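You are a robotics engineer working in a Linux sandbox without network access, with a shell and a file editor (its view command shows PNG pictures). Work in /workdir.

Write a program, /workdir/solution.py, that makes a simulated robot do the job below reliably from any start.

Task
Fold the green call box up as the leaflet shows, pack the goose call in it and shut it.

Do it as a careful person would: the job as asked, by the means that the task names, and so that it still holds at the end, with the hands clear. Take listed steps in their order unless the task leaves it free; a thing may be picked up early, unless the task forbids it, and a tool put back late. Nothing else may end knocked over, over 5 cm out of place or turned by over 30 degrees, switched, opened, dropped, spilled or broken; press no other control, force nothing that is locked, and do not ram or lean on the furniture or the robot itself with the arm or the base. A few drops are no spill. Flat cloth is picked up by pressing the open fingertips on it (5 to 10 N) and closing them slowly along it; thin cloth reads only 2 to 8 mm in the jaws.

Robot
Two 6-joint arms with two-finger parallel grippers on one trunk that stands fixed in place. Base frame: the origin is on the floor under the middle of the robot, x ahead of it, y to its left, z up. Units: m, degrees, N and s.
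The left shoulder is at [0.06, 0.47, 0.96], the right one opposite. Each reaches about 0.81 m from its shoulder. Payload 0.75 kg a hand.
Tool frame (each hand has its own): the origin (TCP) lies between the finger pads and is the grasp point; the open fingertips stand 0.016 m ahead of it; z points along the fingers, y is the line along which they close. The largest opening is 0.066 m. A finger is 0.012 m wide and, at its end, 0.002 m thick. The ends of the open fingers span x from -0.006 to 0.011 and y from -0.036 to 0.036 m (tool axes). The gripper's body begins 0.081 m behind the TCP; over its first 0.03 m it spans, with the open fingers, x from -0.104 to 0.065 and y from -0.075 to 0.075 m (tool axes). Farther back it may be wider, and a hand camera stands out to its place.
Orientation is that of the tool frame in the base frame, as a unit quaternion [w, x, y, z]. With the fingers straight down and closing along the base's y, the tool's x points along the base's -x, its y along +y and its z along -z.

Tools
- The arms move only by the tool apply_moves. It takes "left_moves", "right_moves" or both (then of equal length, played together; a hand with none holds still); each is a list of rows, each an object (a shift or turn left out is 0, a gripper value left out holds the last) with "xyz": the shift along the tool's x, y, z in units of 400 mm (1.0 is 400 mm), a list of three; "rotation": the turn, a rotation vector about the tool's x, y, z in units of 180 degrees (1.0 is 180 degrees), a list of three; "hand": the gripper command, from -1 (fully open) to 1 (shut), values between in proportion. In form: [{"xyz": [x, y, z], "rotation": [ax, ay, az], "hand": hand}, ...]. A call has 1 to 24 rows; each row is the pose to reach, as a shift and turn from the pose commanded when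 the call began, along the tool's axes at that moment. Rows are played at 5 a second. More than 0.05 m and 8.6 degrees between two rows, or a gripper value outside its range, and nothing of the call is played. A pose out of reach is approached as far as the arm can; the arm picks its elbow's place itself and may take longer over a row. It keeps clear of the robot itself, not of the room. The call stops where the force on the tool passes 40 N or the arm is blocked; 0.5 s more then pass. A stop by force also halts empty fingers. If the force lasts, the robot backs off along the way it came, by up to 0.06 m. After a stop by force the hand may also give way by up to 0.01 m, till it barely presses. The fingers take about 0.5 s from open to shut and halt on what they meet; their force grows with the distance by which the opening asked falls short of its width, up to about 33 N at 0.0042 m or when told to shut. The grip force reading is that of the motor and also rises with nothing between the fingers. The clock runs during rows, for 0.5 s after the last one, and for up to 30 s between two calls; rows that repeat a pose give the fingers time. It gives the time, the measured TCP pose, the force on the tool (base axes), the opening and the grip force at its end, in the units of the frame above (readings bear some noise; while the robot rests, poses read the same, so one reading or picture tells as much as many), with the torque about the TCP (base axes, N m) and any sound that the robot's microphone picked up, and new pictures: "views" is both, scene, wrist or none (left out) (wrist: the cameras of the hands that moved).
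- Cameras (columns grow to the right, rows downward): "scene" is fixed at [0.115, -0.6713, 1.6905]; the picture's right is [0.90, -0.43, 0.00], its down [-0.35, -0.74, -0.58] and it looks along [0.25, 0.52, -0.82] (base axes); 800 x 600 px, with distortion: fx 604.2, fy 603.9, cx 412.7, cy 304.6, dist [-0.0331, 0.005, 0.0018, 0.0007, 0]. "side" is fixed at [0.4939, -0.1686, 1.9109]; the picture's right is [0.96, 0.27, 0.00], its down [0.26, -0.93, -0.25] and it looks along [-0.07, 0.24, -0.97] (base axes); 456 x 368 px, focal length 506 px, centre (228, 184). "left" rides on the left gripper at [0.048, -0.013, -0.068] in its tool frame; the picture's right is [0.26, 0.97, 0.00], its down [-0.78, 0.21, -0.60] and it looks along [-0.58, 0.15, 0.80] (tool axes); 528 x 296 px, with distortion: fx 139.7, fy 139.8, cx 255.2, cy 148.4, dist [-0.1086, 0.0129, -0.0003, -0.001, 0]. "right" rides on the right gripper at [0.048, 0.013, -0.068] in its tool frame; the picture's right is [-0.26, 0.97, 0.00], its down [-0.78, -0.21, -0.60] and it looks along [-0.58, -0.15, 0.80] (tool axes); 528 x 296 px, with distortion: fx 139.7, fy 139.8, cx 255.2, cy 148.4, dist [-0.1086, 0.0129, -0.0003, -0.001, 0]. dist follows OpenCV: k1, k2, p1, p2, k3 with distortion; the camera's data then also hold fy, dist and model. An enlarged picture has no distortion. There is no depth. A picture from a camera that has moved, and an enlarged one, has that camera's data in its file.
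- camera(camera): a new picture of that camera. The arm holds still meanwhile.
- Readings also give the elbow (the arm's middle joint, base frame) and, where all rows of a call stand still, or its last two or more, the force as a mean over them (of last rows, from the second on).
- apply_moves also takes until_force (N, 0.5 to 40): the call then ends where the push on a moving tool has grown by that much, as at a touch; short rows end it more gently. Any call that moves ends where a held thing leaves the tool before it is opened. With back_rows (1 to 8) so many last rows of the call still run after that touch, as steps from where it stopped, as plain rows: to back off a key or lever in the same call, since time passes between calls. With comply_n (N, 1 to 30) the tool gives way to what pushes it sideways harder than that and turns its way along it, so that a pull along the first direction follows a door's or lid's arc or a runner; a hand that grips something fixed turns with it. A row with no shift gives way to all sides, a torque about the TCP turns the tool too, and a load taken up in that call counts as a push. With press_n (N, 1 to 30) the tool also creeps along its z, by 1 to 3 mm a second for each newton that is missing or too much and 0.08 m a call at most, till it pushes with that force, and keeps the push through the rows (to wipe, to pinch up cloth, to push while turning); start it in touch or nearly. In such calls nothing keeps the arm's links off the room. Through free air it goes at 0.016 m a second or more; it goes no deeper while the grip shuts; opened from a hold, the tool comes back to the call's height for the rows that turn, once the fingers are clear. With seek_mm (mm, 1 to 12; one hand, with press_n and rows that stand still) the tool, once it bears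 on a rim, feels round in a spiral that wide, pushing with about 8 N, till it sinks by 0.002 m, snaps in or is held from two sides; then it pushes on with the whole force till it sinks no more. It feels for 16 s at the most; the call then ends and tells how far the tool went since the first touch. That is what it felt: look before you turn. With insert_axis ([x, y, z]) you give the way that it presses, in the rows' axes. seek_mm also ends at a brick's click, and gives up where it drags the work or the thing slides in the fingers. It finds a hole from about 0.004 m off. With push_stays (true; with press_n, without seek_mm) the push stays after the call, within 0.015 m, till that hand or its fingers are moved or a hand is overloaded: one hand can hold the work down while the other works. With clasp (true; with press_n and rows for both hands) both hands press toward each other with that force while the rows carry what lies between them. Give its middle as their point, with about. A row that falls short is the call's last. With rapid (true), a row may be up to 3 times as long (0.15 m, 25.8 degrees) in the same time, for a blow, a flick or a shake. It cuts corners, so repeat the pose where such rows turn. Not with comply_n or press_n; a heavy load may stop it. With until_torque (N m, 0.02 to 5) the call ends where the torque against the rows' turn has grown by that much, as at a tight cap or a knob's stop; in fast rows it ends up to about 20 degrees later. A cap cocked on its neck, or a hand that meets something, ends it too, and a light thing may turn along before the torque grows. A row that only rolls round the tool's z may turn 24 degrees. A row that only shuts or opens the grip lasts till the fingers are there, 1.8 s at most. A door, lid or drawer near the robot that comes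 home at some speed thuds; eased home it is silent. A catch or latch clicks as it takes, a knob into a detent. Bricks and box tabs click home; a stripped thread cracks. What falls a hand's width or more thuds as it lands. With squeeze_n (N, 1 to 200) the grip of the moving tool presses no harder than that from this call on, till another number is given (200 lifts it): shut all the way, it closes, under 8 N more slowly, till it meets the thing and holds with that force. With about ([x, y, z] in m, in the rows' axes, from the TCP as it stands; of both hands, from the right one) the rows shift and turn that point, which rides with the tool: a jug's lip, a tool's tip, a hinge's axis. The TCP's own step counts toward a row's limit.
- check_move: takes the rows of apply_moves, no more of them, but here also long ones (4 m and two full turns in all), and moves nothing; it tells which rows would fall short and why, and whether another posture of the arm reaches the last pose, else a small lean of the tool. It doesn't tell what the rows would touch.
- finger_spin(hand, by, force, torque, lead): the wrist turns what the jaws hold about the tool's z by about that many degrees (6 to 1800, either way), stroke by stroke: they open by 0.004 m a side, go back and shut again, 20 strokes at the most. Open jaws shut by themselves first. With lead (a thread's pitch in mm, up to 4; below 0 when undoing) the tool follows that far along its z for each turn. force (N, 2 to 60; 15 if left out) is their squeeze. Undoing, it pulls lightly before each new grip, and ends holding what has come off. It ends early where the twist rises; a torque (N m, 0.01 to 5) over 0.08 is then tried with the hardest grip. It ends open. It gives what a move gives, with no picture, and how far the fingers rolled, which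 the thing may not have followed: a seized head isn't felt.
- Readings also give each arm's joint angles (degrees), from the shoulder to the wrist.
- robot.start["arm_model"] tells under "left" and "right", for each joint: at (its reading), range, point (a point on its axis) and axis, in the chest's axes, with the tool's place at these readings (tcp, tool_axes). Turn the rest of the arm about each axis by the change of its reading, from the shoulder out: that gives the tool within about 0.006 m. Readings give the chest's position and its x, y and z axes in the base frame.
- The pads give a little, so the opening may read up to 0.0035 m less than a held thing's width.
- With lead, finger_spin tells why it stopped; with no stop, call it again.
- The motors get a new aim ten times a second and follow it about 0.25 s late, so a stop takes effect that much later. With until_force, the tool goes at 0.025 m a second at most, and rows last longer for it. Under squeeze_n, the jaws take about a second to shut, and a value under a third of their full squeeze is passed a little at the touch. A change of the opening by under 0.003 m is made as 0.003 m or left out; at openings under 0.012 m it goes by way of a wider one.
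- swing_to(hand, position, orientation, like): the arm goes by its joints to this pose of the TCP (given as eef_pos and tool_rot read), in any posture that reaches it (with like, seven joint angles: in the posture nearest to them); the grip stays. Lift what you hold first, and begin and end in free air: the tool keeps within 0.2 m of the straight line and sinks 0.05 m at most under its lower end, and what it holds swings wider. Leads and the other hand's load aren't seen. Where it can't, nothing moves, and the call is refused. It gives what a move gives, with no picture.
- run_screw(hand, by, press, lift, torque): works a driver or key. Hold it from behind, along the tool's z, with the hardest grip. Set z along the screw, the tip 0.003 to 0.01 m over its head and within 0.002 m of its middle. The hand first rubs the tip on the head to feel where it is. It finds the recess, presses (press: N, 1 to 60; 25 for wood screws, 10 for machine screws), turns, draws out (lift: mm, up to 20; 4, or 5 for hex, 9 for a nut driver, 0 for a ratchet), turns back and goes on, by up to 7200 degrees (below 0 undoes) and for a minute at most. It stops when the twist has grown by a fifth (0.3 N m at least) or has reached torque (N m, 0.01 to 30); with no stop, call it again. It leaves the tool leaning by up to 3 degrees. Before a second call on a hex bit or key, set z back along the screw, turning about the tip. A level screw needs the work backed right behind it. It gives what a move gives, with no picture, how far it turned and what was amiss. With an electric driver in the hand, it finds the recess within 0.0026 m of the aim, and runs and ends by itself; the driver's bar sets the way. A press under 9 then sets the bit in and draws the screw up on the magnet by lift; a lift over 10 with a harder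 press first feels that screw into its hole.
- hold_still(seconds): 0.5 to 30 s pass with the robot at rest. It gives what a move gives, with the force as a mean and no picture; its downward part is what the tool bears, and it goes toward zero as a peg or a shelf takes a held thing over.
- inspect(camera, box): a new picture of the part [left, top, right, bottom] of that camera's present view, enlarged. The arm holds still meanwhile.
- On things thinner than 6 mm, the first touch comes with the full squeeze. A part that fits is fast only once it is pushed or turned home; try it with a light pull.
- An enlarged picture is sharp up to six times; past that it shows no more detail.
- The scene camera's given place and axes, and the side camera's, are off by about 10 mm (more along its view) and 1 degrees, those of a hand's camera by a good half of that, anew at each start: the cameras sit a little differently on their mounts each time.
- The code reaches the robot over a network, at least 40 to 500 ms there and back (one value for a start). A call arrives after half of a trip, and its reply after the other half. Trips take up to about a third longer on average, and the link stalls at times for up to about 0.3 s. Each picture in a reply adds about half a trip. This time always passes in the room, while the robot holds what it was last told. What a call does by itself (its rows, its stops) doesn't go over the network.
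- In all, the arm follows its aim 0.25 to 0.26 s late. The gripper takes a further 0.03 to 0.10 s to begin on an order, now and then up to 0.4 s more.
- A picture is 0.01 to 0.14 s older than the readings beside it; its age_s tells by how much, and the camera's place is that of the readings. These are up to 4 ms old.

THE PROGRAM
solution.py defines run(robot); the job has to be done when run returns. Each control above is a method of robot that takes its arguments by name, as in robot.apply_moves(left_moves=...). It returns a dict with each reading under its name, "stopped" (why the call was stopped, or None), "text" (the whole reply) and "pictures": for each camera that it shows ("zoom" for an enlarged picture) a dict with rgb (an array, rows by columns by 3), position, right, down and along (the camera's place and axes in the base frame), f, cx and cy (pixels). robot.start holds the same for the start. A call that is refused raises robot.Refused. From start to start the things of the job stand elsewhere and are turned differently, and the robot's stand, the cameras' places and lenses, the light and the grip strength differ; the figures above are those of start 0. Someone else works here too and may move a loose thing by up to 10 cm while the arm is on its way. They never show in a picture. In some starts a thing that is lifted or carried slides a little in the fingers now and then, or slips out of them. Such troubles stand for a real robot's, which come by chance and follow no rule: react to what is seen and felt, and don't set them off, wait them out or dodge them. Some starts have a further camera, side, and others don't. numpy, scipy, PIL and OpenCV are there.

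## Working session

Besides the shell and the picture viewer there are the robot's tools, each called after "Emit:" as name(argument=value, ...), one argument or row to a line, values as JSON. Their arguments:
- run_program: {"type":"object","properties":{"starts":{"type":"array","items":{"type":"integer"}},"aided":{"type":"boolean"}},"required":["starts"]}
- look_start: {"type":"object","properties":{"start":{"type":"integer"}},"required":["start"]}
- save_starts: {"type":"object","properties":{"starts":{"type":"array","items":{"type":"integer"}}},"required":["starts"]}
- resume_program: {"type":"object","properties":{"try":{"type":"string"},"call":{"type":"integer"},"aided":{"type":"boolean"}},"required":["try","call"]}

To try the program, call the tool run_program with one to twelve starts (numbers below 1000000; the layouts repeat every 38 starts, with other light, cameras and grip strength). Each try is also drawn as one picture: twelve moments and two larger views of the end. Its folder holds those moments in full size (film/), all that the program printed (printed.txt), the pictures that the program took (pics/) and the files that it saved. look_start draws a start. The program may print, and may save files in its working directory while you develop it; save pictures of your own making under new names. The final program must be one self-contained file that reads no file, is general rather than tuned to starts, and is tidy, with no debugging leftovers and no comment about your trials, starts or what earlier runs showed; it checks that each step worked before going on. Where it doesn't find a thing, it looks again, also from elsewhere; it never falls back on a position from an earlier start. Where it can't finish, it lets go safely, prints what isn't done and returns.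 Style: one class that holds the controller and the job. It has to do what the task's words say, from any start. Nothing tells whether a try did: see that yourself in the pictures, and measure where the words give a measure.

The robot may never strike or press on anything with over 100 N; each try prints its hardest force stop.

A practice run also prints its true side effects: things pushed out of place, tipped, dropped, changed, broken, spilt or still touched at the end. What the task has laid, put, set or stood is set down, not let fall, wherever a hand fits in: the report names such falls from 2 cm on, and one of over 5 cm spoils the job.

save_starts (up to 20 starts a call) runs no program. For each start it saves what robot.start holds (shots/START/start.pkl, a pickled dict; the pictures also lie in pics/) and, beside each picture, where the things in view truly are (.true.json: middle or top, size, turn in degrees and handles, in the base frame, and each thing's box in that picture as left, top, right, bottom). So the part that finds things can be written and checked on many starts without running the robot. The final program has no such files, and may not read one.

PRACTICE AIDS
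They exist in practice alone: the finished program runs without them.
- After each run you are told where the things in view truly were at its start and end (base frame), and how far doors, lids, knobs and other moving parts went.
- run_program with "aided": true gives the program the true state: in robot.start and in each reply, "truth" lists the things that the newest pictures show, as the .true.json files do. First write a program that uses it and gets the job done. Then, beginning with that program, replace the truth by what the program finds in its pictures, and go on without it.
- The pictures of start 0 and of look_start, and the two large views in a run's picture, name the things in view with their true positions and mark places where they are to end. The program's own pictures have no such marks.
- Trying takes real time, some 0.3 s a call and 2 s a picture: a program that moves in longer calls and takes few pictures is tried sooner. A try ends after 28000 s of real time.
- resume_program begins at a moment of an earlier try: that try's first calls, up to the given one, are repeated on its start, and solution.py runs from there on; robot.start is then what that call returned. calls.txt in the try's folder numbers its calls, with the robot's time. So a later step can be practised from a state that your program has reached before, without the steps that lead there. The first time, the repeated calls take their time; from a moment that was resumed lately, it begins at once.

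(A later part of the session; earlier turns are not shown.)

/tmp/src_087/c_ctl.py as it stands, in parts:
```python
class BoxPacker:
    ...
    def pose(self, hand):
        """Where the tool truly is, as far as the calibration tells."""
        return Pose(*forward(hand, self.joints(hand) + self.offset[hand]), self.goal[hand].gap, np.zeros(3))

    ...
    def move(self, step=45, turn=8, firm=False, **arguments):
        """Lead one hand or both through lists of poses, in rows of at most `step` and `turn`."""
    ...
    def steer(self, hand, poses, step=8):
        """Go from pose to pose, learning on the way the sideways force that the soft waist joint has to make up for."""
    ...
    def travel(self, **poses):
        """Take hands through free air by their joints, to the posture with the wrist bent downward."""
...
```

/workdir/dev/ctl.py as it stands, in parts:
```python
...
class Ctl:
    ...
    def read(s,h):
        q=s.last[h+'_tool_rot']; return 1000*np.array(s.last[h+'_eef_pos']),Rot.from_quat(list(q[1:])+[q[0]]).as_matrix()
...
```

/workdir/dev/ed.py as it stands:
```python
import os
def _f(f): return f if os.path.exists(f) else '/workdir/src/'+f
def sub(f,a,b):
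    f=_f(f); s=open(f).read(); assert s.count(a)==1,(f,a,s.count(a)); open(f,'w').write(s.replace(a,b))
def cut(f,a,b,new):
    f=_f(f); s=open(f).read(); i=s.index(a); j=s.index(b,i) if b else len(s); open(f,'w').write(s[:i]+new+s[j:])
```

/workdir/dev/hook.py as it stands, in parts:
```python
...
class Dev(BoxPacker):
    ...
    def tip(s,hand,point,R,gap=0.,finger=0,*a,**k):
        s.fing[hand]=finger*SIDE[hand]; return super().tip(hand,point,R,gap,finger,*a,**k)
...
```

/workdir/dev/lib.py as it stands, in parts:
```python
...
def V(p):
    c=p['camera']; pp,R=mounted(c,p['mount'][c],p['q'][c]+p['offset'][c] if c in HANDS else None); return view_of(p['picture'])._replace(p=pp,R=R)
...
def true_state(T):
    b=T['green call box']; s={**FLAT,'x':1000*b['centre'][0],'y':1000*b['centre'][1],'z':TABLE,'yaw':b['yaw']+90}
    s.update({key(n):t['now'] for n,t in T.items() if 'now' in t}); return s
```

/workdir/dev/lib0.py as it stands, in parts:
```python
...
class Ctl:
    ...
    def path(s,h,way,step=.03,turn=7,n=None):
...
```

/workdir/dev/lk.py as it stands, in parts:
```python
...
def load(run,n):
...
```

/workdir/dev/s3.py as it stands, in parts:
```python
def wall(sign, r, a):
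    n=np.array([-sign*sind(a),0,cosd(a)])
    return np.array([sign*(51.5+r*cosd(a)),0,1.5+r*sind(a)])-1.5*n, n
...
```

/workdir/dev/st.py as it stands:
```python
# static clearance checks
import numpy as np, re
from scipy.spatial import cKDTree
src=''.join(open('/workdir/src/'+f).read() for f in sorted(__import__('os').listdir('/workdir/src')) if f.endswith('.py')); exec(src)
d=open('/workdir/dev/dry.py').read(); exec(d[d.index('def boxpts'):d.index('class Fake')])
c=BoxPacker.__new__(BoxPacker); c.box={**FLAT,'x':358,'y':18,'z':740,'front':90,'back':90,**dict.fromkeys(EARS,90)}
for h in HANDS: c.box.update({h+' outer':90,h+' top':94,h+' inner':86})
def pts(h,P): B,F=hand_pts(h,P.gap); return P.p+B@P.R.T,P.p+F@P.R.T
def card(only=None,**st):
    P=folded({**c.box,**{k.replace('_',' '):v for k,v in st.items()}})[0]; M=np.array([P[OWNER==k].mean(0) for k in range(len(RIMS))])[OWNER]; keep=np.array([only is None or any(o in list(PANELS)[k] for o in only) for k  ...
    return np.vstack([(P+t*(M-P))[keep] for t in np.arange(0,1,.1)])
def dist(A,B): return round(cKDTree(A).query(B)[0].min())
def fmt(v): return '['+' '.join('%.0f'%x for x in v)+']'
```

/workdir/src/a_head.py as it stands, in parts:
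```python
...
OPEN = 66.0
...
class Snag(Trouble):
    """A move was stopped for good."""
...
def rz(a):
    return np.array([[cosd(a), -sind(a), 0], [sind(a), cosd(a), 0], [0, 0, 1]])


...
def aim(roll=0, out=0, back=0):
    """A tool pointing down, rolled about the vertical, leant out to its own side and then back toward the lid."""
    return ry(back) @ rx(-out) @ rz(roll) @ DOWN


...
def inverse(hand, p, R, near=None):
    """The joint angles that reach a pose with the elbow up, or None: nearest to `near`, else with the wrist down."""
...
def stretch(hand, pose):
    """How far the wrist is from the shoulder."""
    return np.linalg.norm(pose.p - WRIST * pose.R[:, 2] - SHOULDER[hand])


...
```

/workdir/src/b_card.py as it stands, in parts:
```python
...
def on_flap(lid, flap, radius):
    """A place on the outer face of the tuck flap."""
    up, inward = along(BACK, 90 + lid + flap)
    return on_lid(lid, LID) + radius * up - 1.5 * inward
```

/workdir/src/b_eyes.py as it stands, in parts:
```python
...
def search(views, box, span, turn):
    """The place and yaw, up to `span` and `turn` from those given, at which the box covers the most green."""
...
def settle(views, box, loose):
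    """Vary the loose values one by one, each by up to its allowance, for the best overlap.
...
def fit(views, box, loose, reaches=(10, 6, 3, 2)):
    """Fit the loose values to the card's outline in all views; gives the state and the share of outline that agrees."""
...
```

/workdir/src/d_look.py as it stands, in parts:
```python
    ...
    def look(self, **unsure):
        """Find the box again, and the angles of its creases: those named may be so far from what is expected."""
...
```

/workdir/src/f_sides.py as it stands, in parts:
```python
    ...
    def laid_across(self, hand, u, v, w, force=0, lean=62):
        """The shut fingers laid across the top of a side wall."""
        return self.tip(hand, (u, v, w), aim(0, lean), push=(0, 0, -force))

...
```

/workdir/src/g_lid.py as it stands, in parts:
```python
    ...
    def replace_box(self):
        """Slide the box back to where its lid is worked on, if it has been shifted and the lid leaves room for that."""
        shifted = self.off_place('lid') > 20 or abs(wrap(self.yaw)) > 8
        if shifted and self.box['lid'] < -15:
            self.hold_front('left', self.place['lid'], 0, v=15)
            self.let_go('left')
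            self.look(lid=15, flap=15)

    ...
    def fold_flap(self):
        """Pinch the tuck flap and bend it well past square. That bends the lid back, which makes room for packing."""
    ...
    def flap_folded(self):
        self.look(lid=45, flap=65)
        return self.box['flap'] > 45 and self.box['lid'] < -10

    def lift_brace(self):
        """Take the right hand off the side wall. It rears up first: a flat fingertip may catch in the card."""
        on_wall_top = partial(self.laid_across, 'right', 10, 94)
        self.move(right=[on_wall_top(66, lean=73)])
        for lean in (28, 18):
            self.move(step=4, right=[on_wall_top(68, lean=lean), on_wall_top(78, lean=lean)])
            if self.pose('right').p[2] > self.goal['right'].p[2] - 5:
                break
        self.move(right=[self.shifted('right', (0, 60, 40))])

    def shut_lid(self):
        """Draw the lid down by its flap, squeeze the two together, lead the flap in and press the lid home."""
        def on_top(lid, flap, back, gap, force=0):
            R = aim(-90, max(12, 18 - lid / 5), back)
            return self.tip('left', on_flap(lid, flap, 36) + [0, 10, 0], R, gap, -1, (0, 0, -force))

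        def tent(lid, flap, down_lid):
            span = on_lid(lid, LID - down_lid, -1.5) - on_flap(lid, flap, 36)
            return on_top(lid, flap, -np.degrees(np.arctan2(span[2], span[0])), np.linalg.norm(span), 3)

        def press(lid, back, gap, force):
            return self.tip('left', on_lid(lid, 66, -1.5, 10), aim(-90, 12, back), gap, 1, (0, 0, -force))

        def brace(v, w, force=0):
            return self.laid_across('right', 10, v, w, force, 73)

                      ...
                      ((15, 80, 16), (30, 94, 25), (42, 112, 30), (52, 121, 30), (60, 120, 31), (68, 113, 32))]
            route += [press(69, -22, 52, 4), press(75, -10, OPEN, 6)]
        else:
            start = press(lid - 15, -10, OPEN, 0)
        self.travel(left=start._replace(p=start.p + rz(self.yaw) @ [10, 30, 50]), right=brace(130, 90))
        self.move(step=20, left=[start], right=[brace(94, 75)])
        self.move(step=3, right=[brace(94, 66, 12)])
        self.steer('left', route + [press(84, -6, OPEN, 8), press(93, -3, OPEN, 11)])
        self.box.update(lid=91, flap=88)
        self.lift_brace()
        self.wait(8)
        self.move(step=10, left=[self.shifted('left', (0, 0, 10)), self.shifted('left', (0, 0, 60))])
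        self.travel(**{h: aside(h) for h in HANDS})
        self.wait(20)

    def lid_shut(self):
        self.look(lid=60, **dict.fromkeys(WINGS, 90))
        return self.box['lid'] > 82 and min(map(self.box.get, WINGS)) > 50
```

```bash
cd /workdir && cat > /tmp/a.py <<'E'
exec(open('/workdir/dev/st.py').read())
for roll,out,back in ((0,10,-35),(0,10,-40),(-90,10,-35),(180,10,-35)):
    print(roll,out,back)
    def hook(lid,flap=45,du=0,dw=0): return c.tip('left',on_flap(lid,flap,54)+[du,-25,dw],aim(roll,out,back),depth=25)
    br=c.laid_across('right',-10,94,66,0,73); BR=np.vstack(pts('right',br))
    for lid,P in [(52,hook(55,55,-35,40)),(52,hook(55,55,-30,0))]+[(l,hook(l)) for l in (52,30,0,-30,-68)]:
        B,F=pts('left',P); X=np.vstack([B,F]); st=dict(lid=lid-(13 if lid<-60 else 0),flap=45,left_wing=95,right_wing=95); q=inverse('left',P.p,P.R)
        print('  ',lid,'deck',round(np.maximum(X[:,0]-180,X[:,2]-835).min()),'body',dist(card(**st),B),'fing-other',dist(card(['wing','front','back'],**st),F),'hands',dist(BR,X),'xmax',round(X[:,0].max()),fmt(q),round(stretch('left',P)))
E
python3 /tmp/a.py
```

```text
0 10 -35
   52 deck 44 body 88 fing-other 86 hands 122 xmax 284 [80 28 93 -44 49 104] 457
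   52 deck 20 body 54 fing-other 53 hands 104 xmax 289 [80 33 95 -48 45 109] 453
   52 deck 36 body 48 fing-other 46 hands 90 xmax 320 [76 32 92 -46 45 103] 461
   30 deck 81 body 48 fing-other 65 hands 104 xmax 351 [72 29 87 -40 49 92] 477
   0 deck 118 body 47 fing-other 65 hands 111 xmax 415 [65 31 77 -34 51 79] 508
   -30 deck 169 body 47 fing-other 66 hands 112 xmax 489 [58 38 64 -29 53 67] 543
   -68 deck 201 body 58 fing-other 56 hands 122 xmax 567 [51 53 47 -25 52 58] 577
0 10 -40
   52 deck 43 body 89 fing-other 86 hands 122 xmax 273 [82 29 94 -51 51 110] 453
   52 deck 12 body 57 fing-other 53 hands 104 xmax 278 [81 34 95 -55 47 115] 450
   52 deck 28 body 48 fing-other 45 hands 90 xmax 309 [77 33 93 -53 46 110] 457
   30 deck 74 body 48 fing-other 66 hands 103 xmax 339 [74 29 89 -48 49 99] 471
   0 deck 111 body 47 fing-other 65 hands 108 xmax 404 [66 30 80 -42 50 85] 501
   -30 deck 166 body 46 fing-other 66 hands 107 xmax 478 [59 37 68 -37 49 73] 534
   -68 deck 189 body 54 fing-other 54 hands 116 xmax 556 [52 51 52 -33 47 65] 567
-90 10 -35
   52 deck 46 body 90 fing-other 85 hands 121 xmax 270 [81 29 93 -44 50 14] 459
   52 deck 11 body 63 fing-other 53 hands 104 xmax 275 [80 33 94 -48 45 19] 455
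   52 deck 27 body 49 fing-other 45 hands 88 xmax 306 [76 32 92 -46 45 13] 463
   30 deck 73 body 48 fing-other 63 hands 102 xmax 337 [73 29 87 -40 49 3] 478
   0 deck 110 body 48 fing-other 63 hands 119 xmax 401 [65 31 77 -34 52 -11] 509
   -30 deck 154 body 47 fing-other 65 hands 115 xmax 475 [58 38 64 -29 53 -22] 543
   -68 deck 200 body 61 fing-other 55 hands 103 xmax 553 [51 53 47 -25 52 -31] 577
180 10 -35
   52 deck 44 body 88 fing-other 86 hands 122 xmax 262 [81 29 94 -44 49 -75] 456
   52 deck 10 body 55 fing-other 53 hands 104 xmax 267 [80 33 95 -48 45 -70] 452
   52 deck 26 body 48 fing-other 46 hands 90 xmax 297 [76 32 93 -46 45 -76] 460
   30 deck 72 body 48 fing-other 65 hands 104 xmax 328 [73 29 88 -41 48 -87] 475
   0 deck 109 body 47 fing-other 65 hands 109 xmax 393 [65 30 78 -35 51 -100] 506
   -30 deck 124 body 47 fing-other 66 hands 109 xmax 467 [58 38 65 -29 52 -112] 540
   -68 deck 186 body 55 fing-other 56 hands 113 xmax 544 [51 52 49 -25 51 -121] 574
```

```bash
cd /workdir && cat > /tmp/e.py <<'E'
exec(open('/workdir/dev/ed.py').read())
cut('g_lid.py','    def lift_brace','        self.move(right=[on_wall_top(66','''    def set_brace(self, left, force):
        """Hold the box down by its right side wall, while the left hand comes down to a pose."""
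        brace = partial(self.laid_across, 'right', 10, lean=73)
        self.travel(left=left._replace(p=left.p + rz(self.yaw) @ [10, 30, 50]), right=brace(130, 90))
        self.move(step=20, left=[left], right=[brace(94, 75)])
        self.move(step=3, right=[brace(94, 66, force)])

    def lift_brace(self):
        """Take the right hand off the side wall. It rears up first: a flat fingertip may catch in the card."""
        on_wall_top = partial(self.laid_across, 'right', 10, 94)
''')
sub('g_lid.py','''    def shut_lid(self):''','''    def open_lid(self):
        """Bend the lid back by the edge of its flap, if that has not gone in, and fold the flap anew."""
        def hook(lid, ahead=0, up=0):
            return self.tip('left', on_flap(lid, flap, 54) + [-ahead, -25, up], aim(0, 10, -37), depth=25)

        first, flap = self.box['lid'] + 4, np.clip(self.box['flap'], 40, 65)
        self.set_brace(hook(first, 35, 35), 16)
        self.move(step=12, left=[hook(first, 28), *map(hook, np.linspace(first, -20 - flap, 9))])
        self.move(step=12, left=[hook(-45), hook(-25), hook(-25, 20, 50)])
        self.box['lid'] = -35
        self.lift_brace()
        self.look(lid=90, flap=30)
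        if self.box['lid'] > -10:
            raise Snag('the finger missed the flap')
        self.fold_flap()
        if not self.flap_folded():
            raise Snag('the flap does not stay folded')

    def shut_lid(self):''')
cut('g_lid.py','        def brace(v, w',"        self.box.update(lid=91",'''        if 0 < self.box['lid'] < 68:
            self.open_lid()
        self.replace_box()
        if self.box['lid'] < 68:
            self.set_brace(on_top(self.box['lid'] - 10, 60, 0, OPEN), 12)
            stages = (15, 80, 16), (30, 94, 25), (42, 112, 30), (52, 121, 30), (60, 120, 31), (68, 113, 32)
            route = [on_top(-35, 66, 0, OPEN, 1), on_top(-17, 68, 5, 56, 2), on_top(0, 72, 12, 50, 3),
                     *(tent(*stage) for stage in stages), press(69, -22, 52, 4), press(75, -10, OPEN, 6)]
        else:
            self.set_brace(press(min(self.box['lid'], 90) - 15, -10, OPEN, 0), 12)
            route = []
        self.steer('left', route + [press(84, -6, OPEN, 8), press(93, -3, OPEN, 11)])
''')
sub('g_lid.py','self.look(lid=60, **dict','self.look(lid=60, flap=60, **dict')
E
python3 /tmp/e.py; cat > /tmp/a.py <<'E'
exec(open('/workdir/dev/lib.py').read())
# the look after shutting, with the flap free
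for r in sorted(glob.glob('runs/08[056]*')):
    if not os.path.exists(r+'/pics.pkl'): continue
    P=pickle.load(open(r+'/pics.pkl','rb')); L={l[0]:l for l in pickle.load(open(r+'/log.pkl','rb'))}
    ps=[p for p in P if 'lid_shut' in L[p['n']][6]['where']]
    if not ps: continue
    ps=[p for p in ps if p['n']<ps[0]['n']+len(ps[0]['mount'])]; views=[V(p) for p in ps]; b0=ps[0]['box']
    loose={'x':12,'y':12,'yaw':5,'lid':60,'flap':60,'left wing':90,'right wing':90}
    b=settle(views,search(views,b0,30,12),loose); b,a=fit(views,b,{n:min(x,20) for n,x in loose.items()}); t=true_state(ps[0]['truth'])
    print(r[5:],'%.2f'%a,[(round(b[k]),round(t[k])) for k in ('lid','flap','left wing','right wing')])
E
python3 /tmp/a.py
```

```text
080_start86 0.87 [(89, 92), (89, 88), (95, 95), (98, 96)]
080_start88 0.84 [(126, 92), (88, 88), (98, 98), (98, 97)]
080_start89 0.81 [(127, 92), (93, 88), (94, 94), (98, 96)]
080_start90 0.07 [(84, 91), (89, 88), (102, 95), (-22, 96)]
080_start91 0.77 [(90, 92), (98, 88), (92, 92), (98, 96)]
080_start92 0.83 [(134, 92), (90, 88), (104, 98), (96, 97)]
080_start93 0.80 [(139, 92), (90, 88), (98, 96), (96, 96)]
080_start94 0.83 [(90, 92), (96, 88), (96, 94), (99, 96)]
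080_start95 0.73 [(128, 92), (89, 88), (96, 96), (99, 96)]
080_start96 0.78 [(132, 92), (92, 88), (99, 95), (95, 96)]
080_start97 0.06 [(82, 92), (89, 88), (96, 89), (-15, 96)]
085_start100 0.81 [(127, 92), (93, 88), (98, 95), (96, 96)]
085_start101 0.95 [(56, 52), (48, 52), (12, 96), (110, 96)]
085_start104 0.76 [(90, 92), (97, 88), (97, 95), (94, 96)]
085_start105 0.81 [(56, 52), (49, 52), (106, 96), (107, 95)]
085_start106 0.78 [(129, 92), (88, 88), (104, 94), (96, 96)]
085_start107 0.76 [(111, 92), (89, 88), (93, 89), (100, 96)]
085_start108 0.99 [(56, 52), (50, 53), (101, 95), (118, 96)]
085_start109 0.86 [(91, 92), (88, 88), (102, 96), (98, 98)]
085_start98 0.92 [(55, 52), (49, 53), (120, 96), (106, 96)]
085_start99 0.81 [(90, 92), (89, 88), (96, 96), (103, 96)]
086_start110 0.92 [(127, 92), (86, 88), (95, 96), (97, 96)]
086_start111 0.80 [(128, 92), (92, 88), (94, 95), (101, 96)]
086_start112 0.92 [(128, 92), (92, 88), (107, 95), (94, 96)]
086_start113 0.76 [(91, 92), (88, 88), (96, 96), (100, 96)]
086_start114 0.86 [(134, 92), (92, 88), (96, 95), (96, 95)]
086_start115 0.79 [(141, 92), (98, 88), (100, 96), (100, 96)]
086_start116 0.73 [(123, 92), (90, 88), (97, 96), (98, 97)]
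086_start117 0.82 [(91, 92), (88, 88), (101, 96), (94, 96)]
086_start140 0.77 [(91, 92), (89, 88), (99, 96), (99, 97)]
086_start141 0.81 [(90, 92), (100, 88), (96, 94), (98, 98)]
```

```bash
cd /workdir && wc -l src/*.py && awk 'length>120' src/*.py | head && cat src/g_lid.py
```

```text
  167 src/a_head.py
  116 src/b_card.py
  252 src/b_eyes.py
   36 src/b_grasp.py
  201 src/c_ctl.py
   94 src/d_look.py
  193 src/e_fold.py
  178 src/f_sides.py
  253 src/g_lid.py
   56 src/h_job.py
 1546 total

    # ---------------------------------------------------------------- the call and the lid

    def find_call(self, near=None):
        """The call's centre and heading: looked for close by if its place is about known, else over the whole table."""
        close = [(near, 0, 15, -15, 190), (near, 90, 0, -25, 210), (near, -45, 15, -30, 210)]
        wide = [((430, -220), 0, 12, -10, 270), ((430, -80), 0, 25, -15, 270), ((480, -200), 90, 0, -25, 300),
                ((380, 60), 0, 40, 0, 270), ((380, -330), 0, -10, -10, 270), ((600, -220), 45, 0, -30, 260)]
        for gaze in wide if near is None else close + wide:
            pose = self.gaze('right', *gaze)
            if inverse('right', pose.p, pose.R) is not None:
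                self.travel(right=pose)
                misfit, *call = min(calls_in(self.view('right')), default=[99], key=lambda found: found[0])
                if misfit < 22:
                    return call
        raise Trouble('the goose call is not to be seen')

    def take_call(self, grasp):
        """Check from just above that the call still lies there, and grip it; the grasp as it is if that worked."""
        for _ in range(3):
            self.travel(right=hover(grasp))
            found = [call for misfit, *call in calls_in(self.view('right')) if misfit < 30]
            centre, heading = min(found, default=(0, 0), key=lambda call: np.linalg.norm(call[0] - grasp.centre))
            moved, turned = np.linalg.norm(centre - grasp.centre), wrap(heading - grasp.heading, 180)
            if moved > 40 or abs(turned) > 20:
                return None
            grasp = grasp._replace(centre=centre, heading=grasp.heading + turned)
            if moved < 12:
                break
        wide = OPEN - 0.7 * abs(grasp.roll)  # keeps the lower finger off the table
        stages = (50, wide), (0, wide), (0, wide), (0, 0), (0, 0)
        self.move(step=15, right=[over_call(grasp, height, gap) for height, gap in stages])
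        return grasp if 22 < self.gap('right') < 38 else None

    def release_call(self):
        route = [self.shifted('right', (0, 0, w), OPEN) for w in (1, 1, 90)]
        self.move(step=20, right=route)

    def carry(self, route, step=30):
        """Take the call along a route; False if it has slipped out of the fingers."""
        with suppress(Snag):
            self.move(step=step, again='force', right=route)
        return self.gap('right') > 22

    def lay_call(self, centre, heading):
        """Carry the call low over the table to its waiting place; gives where to look for it next."""
        grasp, end = plan_carry(centre, heading, self.place['call'], self.call_heading)
        held = self.take_call(grasp)
        if held:
            middle = np.minimum((centre + end.centre) / 2, (500, np.inf, np.inf))
            halfway = end._replace(centre=middle, heading=(grasp.heading + end.heading) / 2)
            if self.carry([over_call(stage, 14) for stage in (held, halfway, end)]):
                self.carry([over_call(end, abs(held.roll) / 3)] * 2, step=5)
            centre = self.pose('right').p
        self.release_call()
        return centre

    def park_call(self):
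        """Lay the call aside, where neither the card nor the hands will come."""
        centre = None
        for _ in range(7):
            centre, heading = self.find_call(centre)
            if centre[0] - 66 * abs(cosd(heading)) > 545 or np.linalg.norm(centre - self.place['call']) < 25:
                return
            centre = self.lay_call(centre, heading)
        raise Trouble('the goose call does not stay in the hand')

    def put_call_in(self, grasp):
        """Carry the call low to the side of the box, then over its wall, and lay it on the base."""
        def held(u, height, gap=0, v=0):
            return self.tip('right', (u, v, 19 + abs(grasp.roll) / 3 + height), aim(-90, 0, -10), gap, depth=12)

        beside = Grasp(self.origin + rz(self.yaw) @ [-40, -205, 16], self.yaw + 90, 0, 0)
        route = [over_call(stage, 14 if self.in_box_frame(grasp.centre)[1] < -170 else 90) for stage in (grasp, beside)]
        if not (self.carry(route) and self.carry([held(-40, 88, v=195), held(-35, 88), held(-10, 50), held(2, 18)])
                and self.carry([held(2, 2)] * 2, step=4)):
            centre = self.pose('right').p
            self.move(step=20, right=[self.shifted('right', (-20, 0, 70), 0)])
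            return centre
        self.move(step=20, right=[held(2, 2, 40), held(2, 2, 40), held(-7, 50, 40), held(-40, 110, 40)])
        return self.origin

    def replace_box(self):
        """Slide the box back to where its lid is worked on, if it has been shifted and the lid leaves room for that."""
        shifted = self.off_place('lid') > 20 or abs(wrap(self.yaw)) > 8
        if shifted and self.box['lid'] < -15:
            self.hold_front('left', self.place['lid'], 0, v=15)
            self.let_go('left')
            self.look(lid=15, flap=15)

    def pack_call(self):
        centre = self.place['call']
        for _ in range(8):
            self.replace_box()
            self.travel(left=aside('left'))
            centre, heading = self.find_call(centre)
            if (np.abs(self.in_box_frame(centre)[:2]) < (40, 70)).all():
                self.travel(right=self.tip('right', (-70, 200, 160), aim(0, 20, -20), OPEN))
                return
            grasps = (Grasp(centre, 80 + wrap(heading - 80, 180), 0, roll) for roll in ROLLS)
            grasp = next(filter(in_reach, grasps), None)
            if not grasp:
                centre = self.lay_call(centre, heading)
                continue
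            held = self.take_call(grasp)
            if held:
                centre = self.put_call_in(held)
                self.look(lid=15, flap=15)
            else:
                self.release_call()
        raise Trouble('the goose call does not stay in the hand')

    def turn_wing(self, hand, lid):
        """Pinch a wing from above and turn it in. If it were pushed, the soft lid would give way instead."""
        def astride(angle, gap=0, length=64):
            R = ry(-lid) @ rz(angle) @ aim(-90, 10)
            return self.tip(hand, on_lid(lid, length, 30 * sind(angle), 86.9 + 30 * cosd(angle)), R, gap)

        first = max(0, self.box[hand + ' wing'])
        self.travel(**{hand: astride(first, OPEN, 120)})
        self.move(step=15, **{hand: [astride(first, gap) for gap in (OPEN, 0, 0)]})
        if self.gap(hand) < 1:
            raise Snag('the fingers missed the wing')
        self.move(**{hand: [astride(angle) for angle in np.linspace(first, 108, 8)[1:]]})
        self.move(**{hand: [astride(angle) for angle in (108, 92, 76, 60)]})
        self.move(step=15, **{hand: [astride(60, 24), astride(60, 24), astride(60, 24, 100)]})
        self.move(**{hand: [self.shifted(hand, (0, 70, 10))]})

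    def squeeze_wing(self, hand, lid):
        """From the side, push the wing on round and squeeze it onto the lid: it then springs back to square."""
        def finger(angle, gap, clear=1.5, force=0):
            inside, out = 32 * sind(angle) - clear * cosd(angle), 32 * cosd(angle) + clear * sind(angle)
            return self.tip(hand, on_lid(lid, 50, inside, 86.9 + out), aim(-90, 68, -lid), gap, -1, (0, -force, 0))

        self.travel(**{hand: finger(85, 44, 85)})
        self.move(step=15, **{hand: [finger(80, 44, 35), finger(80, 42, 2, 3)]})
        for stages in (((100, 39, 2, 4), (115, 35, 2, 3)), ((130, 29, 1.5, 2), (147, 21), (165, 12))):
            self.move(step=10, **{hand: [finger(*stage) for stage in stages]})
        self.wait(6)
        self.move(step=15, **{hand: [finger(140, 38, 3), finger(110, 46, 3), finger(85, 46, 6), finger(85, 46, 85)]})

    def fold_wing(self, hand):
        self.known.pop(hand + ' wing', None)
        lid = self.box['lid'] if abs(self.box['lid']) > 15 else -2
        self.hold_front(OTHER[hand], self.place['lid'], 0, v=15)
        if self.box[hand + ' wing'] < 45:
            self.turn_wing(hand, lid)
        self.squeeze_wing(hand, lid)
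        self.box[hand + ' wing'] = 96
        self.let_go(OTHER[hand])

    def wing_folded(self, hand):
        self.look(**{'lid': 15, hand + ' wing': 90})
        return self.box[hand + ' wing'] > 77

    def fold_flap(self):
        """Pinch the tuck flap and bend it well past square. That bends the lid back, which makes room for packing."""
        def astride(lid, flap, gap=0, share=0, radius=28):
            place = on_lid(lid, LID, 0, 34) + radius * along(BACK, 90 + lid + flap)[0]
            force = share * (moment(-lid) + moment(flap)) / LID
            return self.tip('left', place, aim(-90, 15, -lid - flap), gap, push=-force * along(BACK, 90 + lid)[1])

        self.known.pop('flap', None)
        self.hold_front('right', self.place['lid'], 0, v=15)
        lid, flap = self.box['lid'], self.box['flap']
        self.travel(left=astride(lid, flap + 15, OPEN, radius=90))
        self.move(step=20, left=[astride(lid, flap + 8, OPEN, radius=60),
                                 *(astride(lid, flap, gap) for gap in (OPEN, 0, 0))])
        if self.gap('left') < 1:
            raise Snag('the fingers missed the flap')
        for stages in (((-20, 20), (-40, 45), (-60, 72)), ((-76, 95), (-86, 112), (-86, 121), (-86, 121))):
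            self.move(step=12, left=[astride(lid, max(angle, flap), 0, 1) for lid, angle in stages])
        self.move(step=12, left=[astride(-72, 100, 0, 0.5), astride(-58, 80, 0, 0.2), astride(-46, 67)])
        self.box.update(lid=-46, flap=67)
        self.move(left=[astride(-46, 67, gap) for gap in (0, 44, 44)])
        self.move(step=15, left=[astride(-46, 67, 44, radius=85)])
        self.travel(left=aside('left'))
        self.let_go('right')

    def flap_folded(self):
        self.look(lid=45, flap=65)
        return self.box['flap'] > 45 and self.box['lid'] < -10

    def set_brace(self, left, force):
        """Hold the box down by its right side wall, while the left hand comes down to a pose."""
        brace = partial(self.laid_across, 'right', 10, lean=73)
        self.travel(left=left._replace(p=left.p + rz(self.yaw) @ [10, 30, 50]), right=brace(130, 90))
        self.move(step=20, left=[left], right=[brace(94, 75)])
        self.move(step=3, right=[brace(94, 66, force)])

    def lift_brace(self):
        """Take the right hand off the side wall. It rears up first: a flat fingertip may catch in the card."""
        on_wall_top = partial(self.laid_across, 'right', 10, 94)
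        self.move(right=[on_wall_top(66, lean=73)])
        for lean in (28, 18):
            self.move(step=4, right=[on_wall_top(68, lean=lean), on_wall_top(78, lean=lean)])
            if self.pose('right').p[2] > self.goal['right'].p[2] - 5:
                break
        self.move(right=[self.shifted('right', (0, 60, 40))])

    def open_lid(self):
        """Bend the lid back by the edge of its flap, if that has not gone in, and fold the flap anew."""
        def hook(lid, ahead=0, up=0):
            return self.tip('left', on_flap(lid, flap, 54) + [-ahead, -25, up], aim(0, 10, -37), depth=25)

        first, flap = self.box['lid'] + 4, np.clip(self.box['flap'], 40, 65)
        self.set_brace(hook(first, 35, 35), 16)
        self.move(step=12, left=[hook(first, 28), *map(hook, np.linspace(first, -20 - flap, 9))])
        self.move(step=12, left=[hook(-45), hook(-25), hook(-25, 20, 50)])
        self.box['lid'] = -35
        self.lift_brace()
        self.look(lid=90, flap=30)
        if self.box['lid'] > -10:
            raise Snag('the finger missed the flap')
        self.fold_flap()
        if not self.flap_folded():
            raise Snag('the flap does not stay folded')

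    def shut_lid(self):
        """Draw the lid down by its flap, squeeze the two together, lead the flap in and press the lid home."""
        def on_top(lid, flap, back, gap, force=0):
            R = aim(-90, max(12, 18 - lid / 5), back)
            return self.tip('left', on_flap(lid, flap, 36) + [0, 10, 0], R, gap, -1, (0, 0, -force))

        def tent(lid, flap, down_lid):
            span = on_lid(lid, LID - down_lid, -1.5) - on_flap(lid, flap, 36)
            return on_top(lid, flap, -np.degrees(np.arctan2(span[2], span[0])), np.linalg.norm(span), 3)

        def press(lid, back, gap, force):
            return self.tip('left', on_lid(lid, 66, -1.5, 10), aim(-90, 12, back), gap, 1, (0, 0, -force))

        if 0 < self.box['lid'] < 68:
            self.open_lid()
        self.replace_box()
        if self.box['lid'] < 68:
            self.set_brace(on_top(self.box['lid'] - 10, 60, 0, OPEN), 12)
            stages = (15, 80, 16), (30, 94, 25), (42, 112, 30), (52, 121, 30), (60, 120, 31), (68, 113, 32)
            route = [on_top(-35, 66, 0, OPEN, 1), on_top(-17, 68, 5, 56, 2), on_top(0, 72, 12, 50, 3),
                     *(tent(*stage) for stage in stages), press(69, -22, 52, 4), press(75, -10, OPEN, 6)]
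        else:
            self.set_brace(press(min(self.box['lid'], 90) - 15, -10, OPEN, 0), 12)
            route = []
        self.steer('left', route + [press(84, -6, OPEN, 8), press(93, -3, OPEN, 11)])
        self.box.update(lid=91, flap=88)
        self.lift_brace()
        self.wait(8)
        self.move(step=10, left=[self.shifted('left', (0, 0, 10)), self.shifted('left', (0, 0, 60))])
        self.travel(**{h: aside(h) for h in HANDS})
        self.wait(20)

    def lid_shut(self):
        self.look(lid=60, flap=60, **dict.fromkeys(WINGS, 90))
        return self.box['lid'] > 82 and min(map(self.box.get, WINGS)) > 50
```

```bash
cd /workdir && cat src/h_job.py && cat dev/s9.py && cat dev/mk.py && cat dev/sum.sh
```

```text
    # ---------------------------------------------------------------- the job

    def steps(self):
        """What is to be done, in the leaflet's order: each step's name, its work and the check of that work."""
        return [('find the blank', self.calibrate, lambda: self.calibrated),
                ('find room on the table', self.choose_places, None),
                ('lay the call aside', self.park_call, None),
                ('fold the front and back walls', self.fold_walls, self.walls_stand),
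                ('turn the box', self.turn_box, self.box_placed),
                *(('fold the %s ears' % h, partial(self.fold_ears, h), partial(self.ears_in, h)) for h in HANDS),
                *(('lock the %s side' % h, partial(self.lock_side, h), partial(self.side_locked, h)) for h in HANDS),
                *(('fold the %s wing' % h, partial(self.fold_wing, h), partial(self.wing_folded, h)) for h in HANDS),
                ('fold the flap', self.fold_flap, self.flap_folded),
                ('pack the call', self.pack_call, None),
                ('shut the lid', self.shut_lid, self.lid_shut)]

    def withdraw(self):
        """Ease the fingers, draw each hand back the way it points and take it aside."""
        for hand in HANDS:
            with suppress(Trouble, self.robot.Refused):
                self.take_over(hand)
                p, R, _, push = self.goal[hand]
                gap = min(OPEN, self.gap(hand) + 16)
                route = [Pose(p - back * R[:, 2] + [0, 0, up], R, gap, push)
                         for back, up in ((0, 0), (0, 0), (70, 5), (80, 50))]
                self.move(step=15, squeeze_n=FULL_GRIP, **{hand: route})
        for hand in HANDS:
            with suppress(Trouble, self.robot.Refused):
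                self.travel(**{hand: aside(hand)})
                self.take_over(hand)

    def attempt(self, work, check):
        """Do a step once. A step with no check of its own has seen to that when it ends without a snag."""
        try:
            work()
            return not check or check()
        except Snag:
            self.withdraw()
            return bool(check) and check()

    def run(self):
        todo = self.steps()
        try:
            while todo:
                if not any(self.attempt(*todo[0][1:]) for _ in range(3)):
                    raise Trouble('three attempts did not do it')
                todo.pop(0)
            print('The box is folded, packed and shut.')
        except (Trouble, self.robot.Refused) as trouble:
            print('Not done: %s (%s).' % (', '.join(step[0] for step in todo), trouble))
            self.withdraw()


def run(robot):
    BoxPacker(robot).run()
NAMES='cal room parked walls faced earsL earsR sideL sideR wingL wings flap packed shut'.split()
FITS=[]; _fit=fit
def fit(*a,**k): r=_fit(*a,**k); FITS.append(r[1]); return r
EDGE=[]; _te=table_edge
def table_edge(v): r=_te(v); EDGE[:]=[round(float(np.degrees(np.arctan2(r[0][1],r[0][0])))),round(float(r[1]))]; return r
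class Dev2(Dev):
    def look(c,**k):
        FITS.clear()
        try: BoxPacker.look(c,**k)
        except Trouble: say('  look 0.00 [] {}'); raise
        if DRY:
            if 'flap' in k and 'front' in k and c.box['back']<20: c.box.update(**({'lid':8} if c.box['front']>5 else {'front':25}))
            return
        c.agreed=max(FITS)
        if not c.T: say('  look %.2f [] {}'%c.agreed); say('  SEEN',{n:round(a) for n,a in c.box.items() if k.get(n) or n in('x','y','yaw')}); return
        seen=dict(c.box); c.true_box(); true=dict(c.box); c.box=seen
        d={n:seen[n]-true[n] for n in seen}
        say('  look %.2f'%c.agreed,fmt([d['x'],d['y'],wrap(d['yaw'])],1),{n:(round(seen[n]),round(true[n])) for n in list(PANELS)[1:] if abs(d[n])>5})
        if np.hypot(d['x'],d['y'])>9: say('LOOKOFF%.0f'%np.hypot(d['x'],d['y']))
    def bears(c,h):
        say('  bears %.1f'%((c.pose(h).p-c.goal[h].p)@unit(c.goal[h].push))); return DRY or super().bears(h)
    def loosen(c): super().loosen(); c.mark('loose')
    def withdraw(c): say('WITHDRAW'); super().withdraw()
    def steps(c):
        S=super().steps(); c.names={id(s[1]):n for s,n in zip(S,NAMES)}
        return S[([None]+NAMES).index({'loose':'parked'}.get(MARK,MARK)):NAMES.index(UNTIL or 'shut')+1]
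    def attempt(c,work,check):
        n=c.names[id(work)]; ok=super().attempt(work,check) or DRY
        if n=='cal': say('offset',*[fmt(c.offset[h],2) for h in HANDS]); c.off()
        if n=='room': say('  places',fmt(c.place['ears']-PLACES['ears']),fmt(c.place['call']),EDGE)
        if ok: c.mark(n)
        else:
            say('FAILED-'+n); c.mark('failed'+n); c.fails=getattr(c,'fails',0)+1
            if c.fails>=FAILS: raise SystemError('enough')
        return ok
def run(robot):
    global FMIN; FMIN=16
    c=Dev2(robot)
    if NOSIDE and not STATE: c.mount.pop('side')
    try: c.run()
    except SystemError: pass
    finally: c.done()
def _tab(c,h):
    if DRY or not c.T: return
    o,t,i=(c.T.get('green call box %s %s'%(h,n),{'now':0})['now'] for n in('outer wall','wall top','inner wall')); say('  tab t%.0f i%.0f'%(t,i))
def _press(c,h): _tab(c,h); BoxPacker.press_side(c,h)
Dev2.press_side=_press

LAYOUTS={0: [377, 205], 1: [288, 68], 2: [263, 156], 3: [311, 82], 4: [356, 152], 5: [363, 3], 6: [315, 46], 7: [353, 168], 8: [348, 35], 9: [337, 189], 10: [337, 61], 11: [317, 86], 12: [292, 61], 13: [351, 120], 14: [331, 33], 15: [230, 50], 16: [281, 174], 17: [299, 61], 18: [241, 40], 19: [374, 97], 20: [311, 158], 21: [341, 29], 22: [331, 133], 23: [291, -22], 24: [340, 93], 25: [295, 186], 26: [296, 186], 27: [355, 160], 28: [337, 190], 29: [322, 83], 30: [371, 125], 31: [324, 154], 32: [313, 112], 33: [280, 81], 34: [296, 15], 35: [382, 51], 36: [306, 215], 37: [259, 116]}
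def layout_of(robot):
    b=truth_of(robot.start).get('green call box')
    return min(LAYOUTS,key=lambda n:np.hypot(*(1000*np.array(b['centre'][:2])-LAYOUTS[n]))) if b else None
_on_flap=on_flap
def _shut(c):
    global on_flap
    if INJ.get(layout_of(c.robot))=='shut' and not getattr(c,'missed',0):
        c.missed=1; say('INJECT'); on_flap=lambda lid,flap,r:_on_flap(lid,min(flap,72),r)
    try: BoxPacker.shut_lid(c)
    finally: on_flap=_on_flap
Dev2.shut_lid=_shut
def _park(c):
    BoxPacker.park_call(c)
    if INJ.get(layout_of(c.robot))!='roll': return
    place=np.array([540,-280,756.]); centre=c.place['call']
    for h0,lean,roll in ((90,0,-24),(-90,0,24),(90,0,-16),(20,-32,-12),(20,-48,-24),(200,40,24),(90,0,0)):
        centre,heading=c.find_call(centre)
        if abs(wrap(heading-h0,180))>25:
            g=c.take_call(Grasp(centre,h0+wrap(heading-h0,180),0,0)); e=Grasp(place,h0,0,0)
            c.carry([over_call(g,14),over_call(e,14),over_call(e,0),over_call(e,0)]); c.release_call(); centre,heading=c.find_call(place)
        say('TRY',h0,lean,roll)
        g=c.take_call(Grasp(centre,h0+wrap(heading-h0,180),lean,roll)); say('  got',g,c.gap('right'))
        if g:
            e=Grasp(place if lean else c.place['call'],h0,lean,0)
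            c.carry([over_call(g,14),over_call(e,90),over_call(e,14)]); c.carry([over_call(e,abs(roll)/5)]*2,step=5); centre=e.centre
        c.release_call()
    raise SystemError
Dev2.park_call=_park
_pack=BoxPacker.pack_call
def _pk(c):
    global ROLLS
    if INJ.get(layout_of(c.robot))=='packroll': ROLLS=[20]+ROLLS
    _pack(c)
Dev2.pack_call=_pk
import os,sys,pickle,base64,zlib,glob
# mk.py exp.py [run:mark ...]: solution.py = src + harness + experiment
src=''.join(open(f).read() for f in sorted(glob.glob('src/*.py')) if 'z_' not in f)+open('dev/hook.py').read()
states=[]
for a in sys.argv[2:]:
    at=None
    if '@' in a: a,at=a.split('@'); at=int(at)
    run,mark=a.split(':'); run=sorted(glob.glob('runs/'+run+'*'))[0]; n,d=pickle.load(open(run+'/marks.pkl','rb'))[mark][:2]
    m=pickle.load(open(run+'/marks.pkl','rb'))[mark]
    if len(m)>2: key=m[2]
    else:
        r=[l[3] for l in pickle.load(open(run+'/log.pkl','rb')) if l[0]<=n and 'left_eef_pos' in l[3]][-1]; key=[*r['left_eef_pos'],*r['right_eef_pos'],r['time']/1000]
    if at:
        l=[l for l in pickle.load(open(run+'/log.pkl','rb')) if l[0]==at][0]; D=pickle.loads(d); D.update(command=l[4],goal=l[5],box=l[6]['box'],n=at); d=pickle.dumps(D); n=at; r=l[3]; key=[*r['left_eef_pos'],*r['right_eef_pos'],r['time']/1000]
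    states.append((list(map(float,key)),mark,base64.b64encode(zlib.compress(d)).decode())); print('resume',run[5:],'call',n)
src+='STATES=%r\nUNTIL=%r\nFAILS=%d\n'%(states,os.environ.get('U'),int(os.environ.get('F',99)))
src+='INJ=%s\n'%os.environ.get('INJ','{}')
src+='NOSIDE=%s\n'%os.environ.get('NS',0)
open('solution.py','w').write(src+open('dev/'+sys.argv[1]).read())
#!/bin/bash
# one line per step of each run of a batch
for r in runs/$1*; do echo "$r"; python3 - $r <<'P'
import sys,re
st={};line=[];shown={}
for l in open(sys.argv[1]+'/out.txt'):
    if l.startswith('#'):
        for k,v in re.findall(r' (\w+)=(\S+)',l.split('|',1)[1]): st[k]=v
        n=l.split()[0]
        if 'stopped' in l: line.append(n+('SLIP' if 'left the tool' in l else 'stop'))
        if 'heard' in l: line.append(n+l.split('heard:')[1].split()[0])
        if 'out of reach' in l: line.append(n+'reach')
    elif l.startswith('=='):
        d=' '.join('%s=%s'%(k,v) for k,v in st.items() if shown.get(k,'0')!=v and (k in('box','call') or abs(int(v)-int(shown.get(k,0)))>3)); shown.update({k:v for k,v in st.items() if ' %s='%k in ' '+d})
        w=l.split(); print(' ',w[1],w[3],d,*line); line=[]
    elif l.startswith('  look'):
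        m=re.match(r'  look (\S+) (\[.*?\]) (.*)',l); big={k:v for k,v in eval(m[3]).items() if abs(v[0]-v[1])>(22 if 'ear' in k else 9)}
        if float(m[1])<.9 or big: line.append('look%s%s'%(m[1],str(big).replace(' ','') if big else ''))
    elif not l.startswith(('offset','  seen')): line.append(l.strip()[:100])
print('  END',' '.join('%s=%s'%(k,v) for k,v in st.items() if shown.get(k,'0')!=v and (k in('box','call') or abs(int(v)-int(shown.get(k,0)))>3)),*line)
P
grep -h "Trouble\|Error\|Not done" $r/printed.txt | tail -1; done
```

```bash
cd /workdir && INJ="{6:'shut',8:'shut',10:'shut',12:'shut',7:'roll',9:'packroll'}" F=3 python3 dev/mk.py s9.py && timeout 500 python3 dev/dry.py 11 | tail -30; cat dev/hook.py
```

```text
== earsR call 114 t=327
  #127 ['lead:1162'] {'left jump': -21}
== sideL call 138 t=378
  #147 ['lead:1162'] {'right jump': -21}
  #151 ['seat_tab:1201'] {'right body': 2}
== sideR call 158 t=422
  #160 ['hold_front:1139'] {'right body': 1}
  #163 ['turn_wing:1361'] {'left body': 13}
  #164 ['turn_wing:1362'] {'left body': 13}
  #169 ['squeeze_wing:1375'] {'left body': 13}
  #170 ['squeeze_wing:1375'] {'left body': 4}
  #172 ['squeeze_wing:1377'] {'left body': 12}
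== wingL call 175 t=467
  #180 ['turn_wing:1361'] {'right body': 12}
  #181 ['turn_wing:1362'] {'right body': 12}
  #186 ['squeeze_wing:1375'] {'right body': 13}
  #187 ['squeeze_wing:1375'] {'right body': 3}
  #189 ['squeeze_wing:1377'] {'right body': 13}
== wings call 192 t=511
  #197 ['fold_flap:1409'] {'left body': 2}
  #198 ['fold_flap:1409'] {'left body': 0}
  #199 ['fold_flap:1410'] {'left body': 0}
== flap call 205 t=543
  #209 ['carry:1279'] {'right body': 5}
== packed call 217 t=572
  #219 ['set_brace:1426'] {'right table': -4}
  #223 ['steer:721'] {'left body': 5}
== shut call 241 t=636
The box is folded, packed and shut.
time 636 calls 241

# ------------------------------------------------------------------ development harness
LIMITS = np.array([[-175, -104, 2, -175, -105, -175], [175, 70, 178, 175, 126, 175]])
import pickle, time, base64, zlib
_out=open('out.txt','w')
def say(*a): print(*a,file=_out,flush=True)
def fmt(v,k=0): return '['+' '.join('%.*f'%(k,x) for x in v)+']'
SHORT={'front wall':'F','back wall':'B','lid':'Lid','tuck flap':'T'}
for _a in('left','right'):
    for _n,_k in(('front ear','fe'),('back ear','be'),('outer wall','o'),('wall top','t'),('inner wall','i'),('lid wing','w')): SHORT[_a+' '+_n]=_a[0].upper()+_k
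def truth_of(r): return {t['name']:t for t in r.get('truth',[])}
class Dev(BoxPacker):
    SKIP=('robot','reply','log','marks','shown','pics','rows')
    def __init__(s,robot):
        super().__init__(robot); s.n=0; s.rows={}; s.pics=[]; s.T={}; s.fing={}; s.log=[]; s.marks={}; s.shown={}; s.cams={k:{a:(b if a!='rgb' else b.shape) for a,b in v.items()} for k,v in robot.start.get('pictures',{}).items()}
        global STATE,MARK; STATE=MARK=None
        if STATES and (DRY or robot.start['time']>5): _,MARK,STATE=min(STATES,key=lambda e:0 if DRY else np.abs(np.array(e[0])-s.key()).sum())
        if STATE: s.__dict__.update(pickle.loads(zlib.decompress(base64.b64decode(STATE)))); s.goal={h:Pose(*g) for h,g in s.goal.items()}
    def key(s): return [*s.reply['left_eef_pos'],*s.reply['right_eef_pos'],s.reply['time']/1000]
    def mark(s,name):
        d={k:v for k,v in s.__dict__.items() if k not in s.SKIP}; d['goal']={h:tuple(g) for h,g in s.goal.items()}
        s.marks[name]=(s.n,pickle.dumps(d),s.key()); pickle.dump(s.marks,open('marks.pkl','wb')); say('==',name,'call',s.n,'t=%.0f'%s.reply['time'])
    def local(s,h):
        P=s.pose(h); return rz(s.yaw).T@(P.p+P.R@[2.5,s.fing.get(h,0)*s.goal[h].gap/2,16]-s.origin)*[1,SIDE[h],1]
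    def call(s,name,**k):
        r=super().call(name,**k); s.n+=1
        s.log.append((s.n,name,{a:b for a,b in k.items() if not a.endswith('moves')},{a:b for a,b in r.items() if a!='pictures'},dict(s.command),{h:tuple(g) for h,g in s.goal.items()},dict(offset=dict(s.offset),box=dict(s.box),moves={a:b for a,b in k.items() if a.endswith('moves')},where=[f.name for f in __import__('traceback').extract_stack()][-8:])))
        s.T.update(truth_of(r))
        if name=='camera' and not DRY: s.pics.append(dict(n=s.n,camera=k['camera'],picture=r['pictures'][k['camera']],q={h:s.joints(h) for h in HANDS},offset=dict(s.offset),mount=dict(s.mount),box=dict(s.box),truth=dict(s.T),after=list(s.marks)[-1:] ))
        if name in('apply_moves','hold_still','swing_to'):
            o='#%d'%s.n
            for h in HANDS:
                if h+'_moves' in k:
                    P=s.pose(h); g=s.goal[h]; e=rz(s.yaw).T@(P.p-g.p)*[1,SIDE[h],1]
                    o+=' %s%s e%s'%(h[0].upper(),fmt(s.local(h)),fmt(e))
                    if g.gap<12: o+=' g%.1f'%s.gap(h)
                    if np.linalg.norm(r[h+'_wrist_force'])>FMIN: o+=' F'+fmt(rz(s.yaw).T@r[h+'_wrist_force']*[1,SIDE[h],1])
            T=truth_of(r); now={SHORT[n[15:]]:round(t['now']) for n,t in sorted(T.items()) if 'now' in t}
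            b=T.get('green call box')
            if b: now['box']=(*[round(1000*x) for x in b['centre']],round(b['yaw']+90))+((b['tilt'],) if b['tilt'] else ())
            b=T.get('goose call')
            if b: now['call']=(*[round(1000*x) for x in b['centre']],round(b['yaw']))+((b['tilt'],) if b['tilt'] else ())
            o+=' |'+''.join(' %s=%s'%(a,str(v).replace(' ','')) for a,v in now.items() if s.shown.get(a,0)!=v); s.shown.update(now)
            extra=[l[:110] for l in r['text'].split('\n') if l and not l.startswith(('time','left','right','chest','stops so far'))]
            say(o,*[l[:170] for l in extra])
        return r
    def tip(s,hand,point,R,gap=0.,finger=0,*a,**k):
        s.fing[hand]=finger*SIDE[hand]; return super().tip(hand,point,R,gap,finger,*a,**k)
    def true_box(s):
        b=s.T['green call box']; s.expect(1000*np.array(b['centre']),b['yaw']+90); s.box.update({n[15:].replace('wall top','top').replace(' wall','').replace('lid wing','wing').replace('tuck ',''):t['now'] for n,t in s.T.items() if 'now' in t})
    def off(s):
        b=s.T.get('green call box')
        if b and not DRY: say('  seen-true',fmt([s.box['x']-1000*b['centre'][0],s.box['y']-1000*b['centre'][1],wrap(s.yaw-b['yaw']-90)],1))
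    def snap(s,cam='scene',size=520,at=(0,0,50)):
        if DRY: return
        c=s.cams[cam]; d=(s.origin+at)/1000-c['position']; z=d@c['along']
        u=c['cx']+c['f']*(d@c['right'])/z; v=c['cy']+c['f']*(d@c['down'])/z; w=c['f']*size/z/2000
        H,W=c['rgb'][:2]; hh=w*H/W; u=np.clip(u,w,W-w); v=np.clip(v,hh,H-hh)
        return s.call('inspect',camera=cam,box=[int(u-w),int(v-hh),int(u+w),int(v+hh)])
    def done(s): pickle.dump(s.log,open('log.pkl','wb')); pickle.dump(s.pics,open('pics.pkl','wb'))
DRY=False; FMIN=20
```

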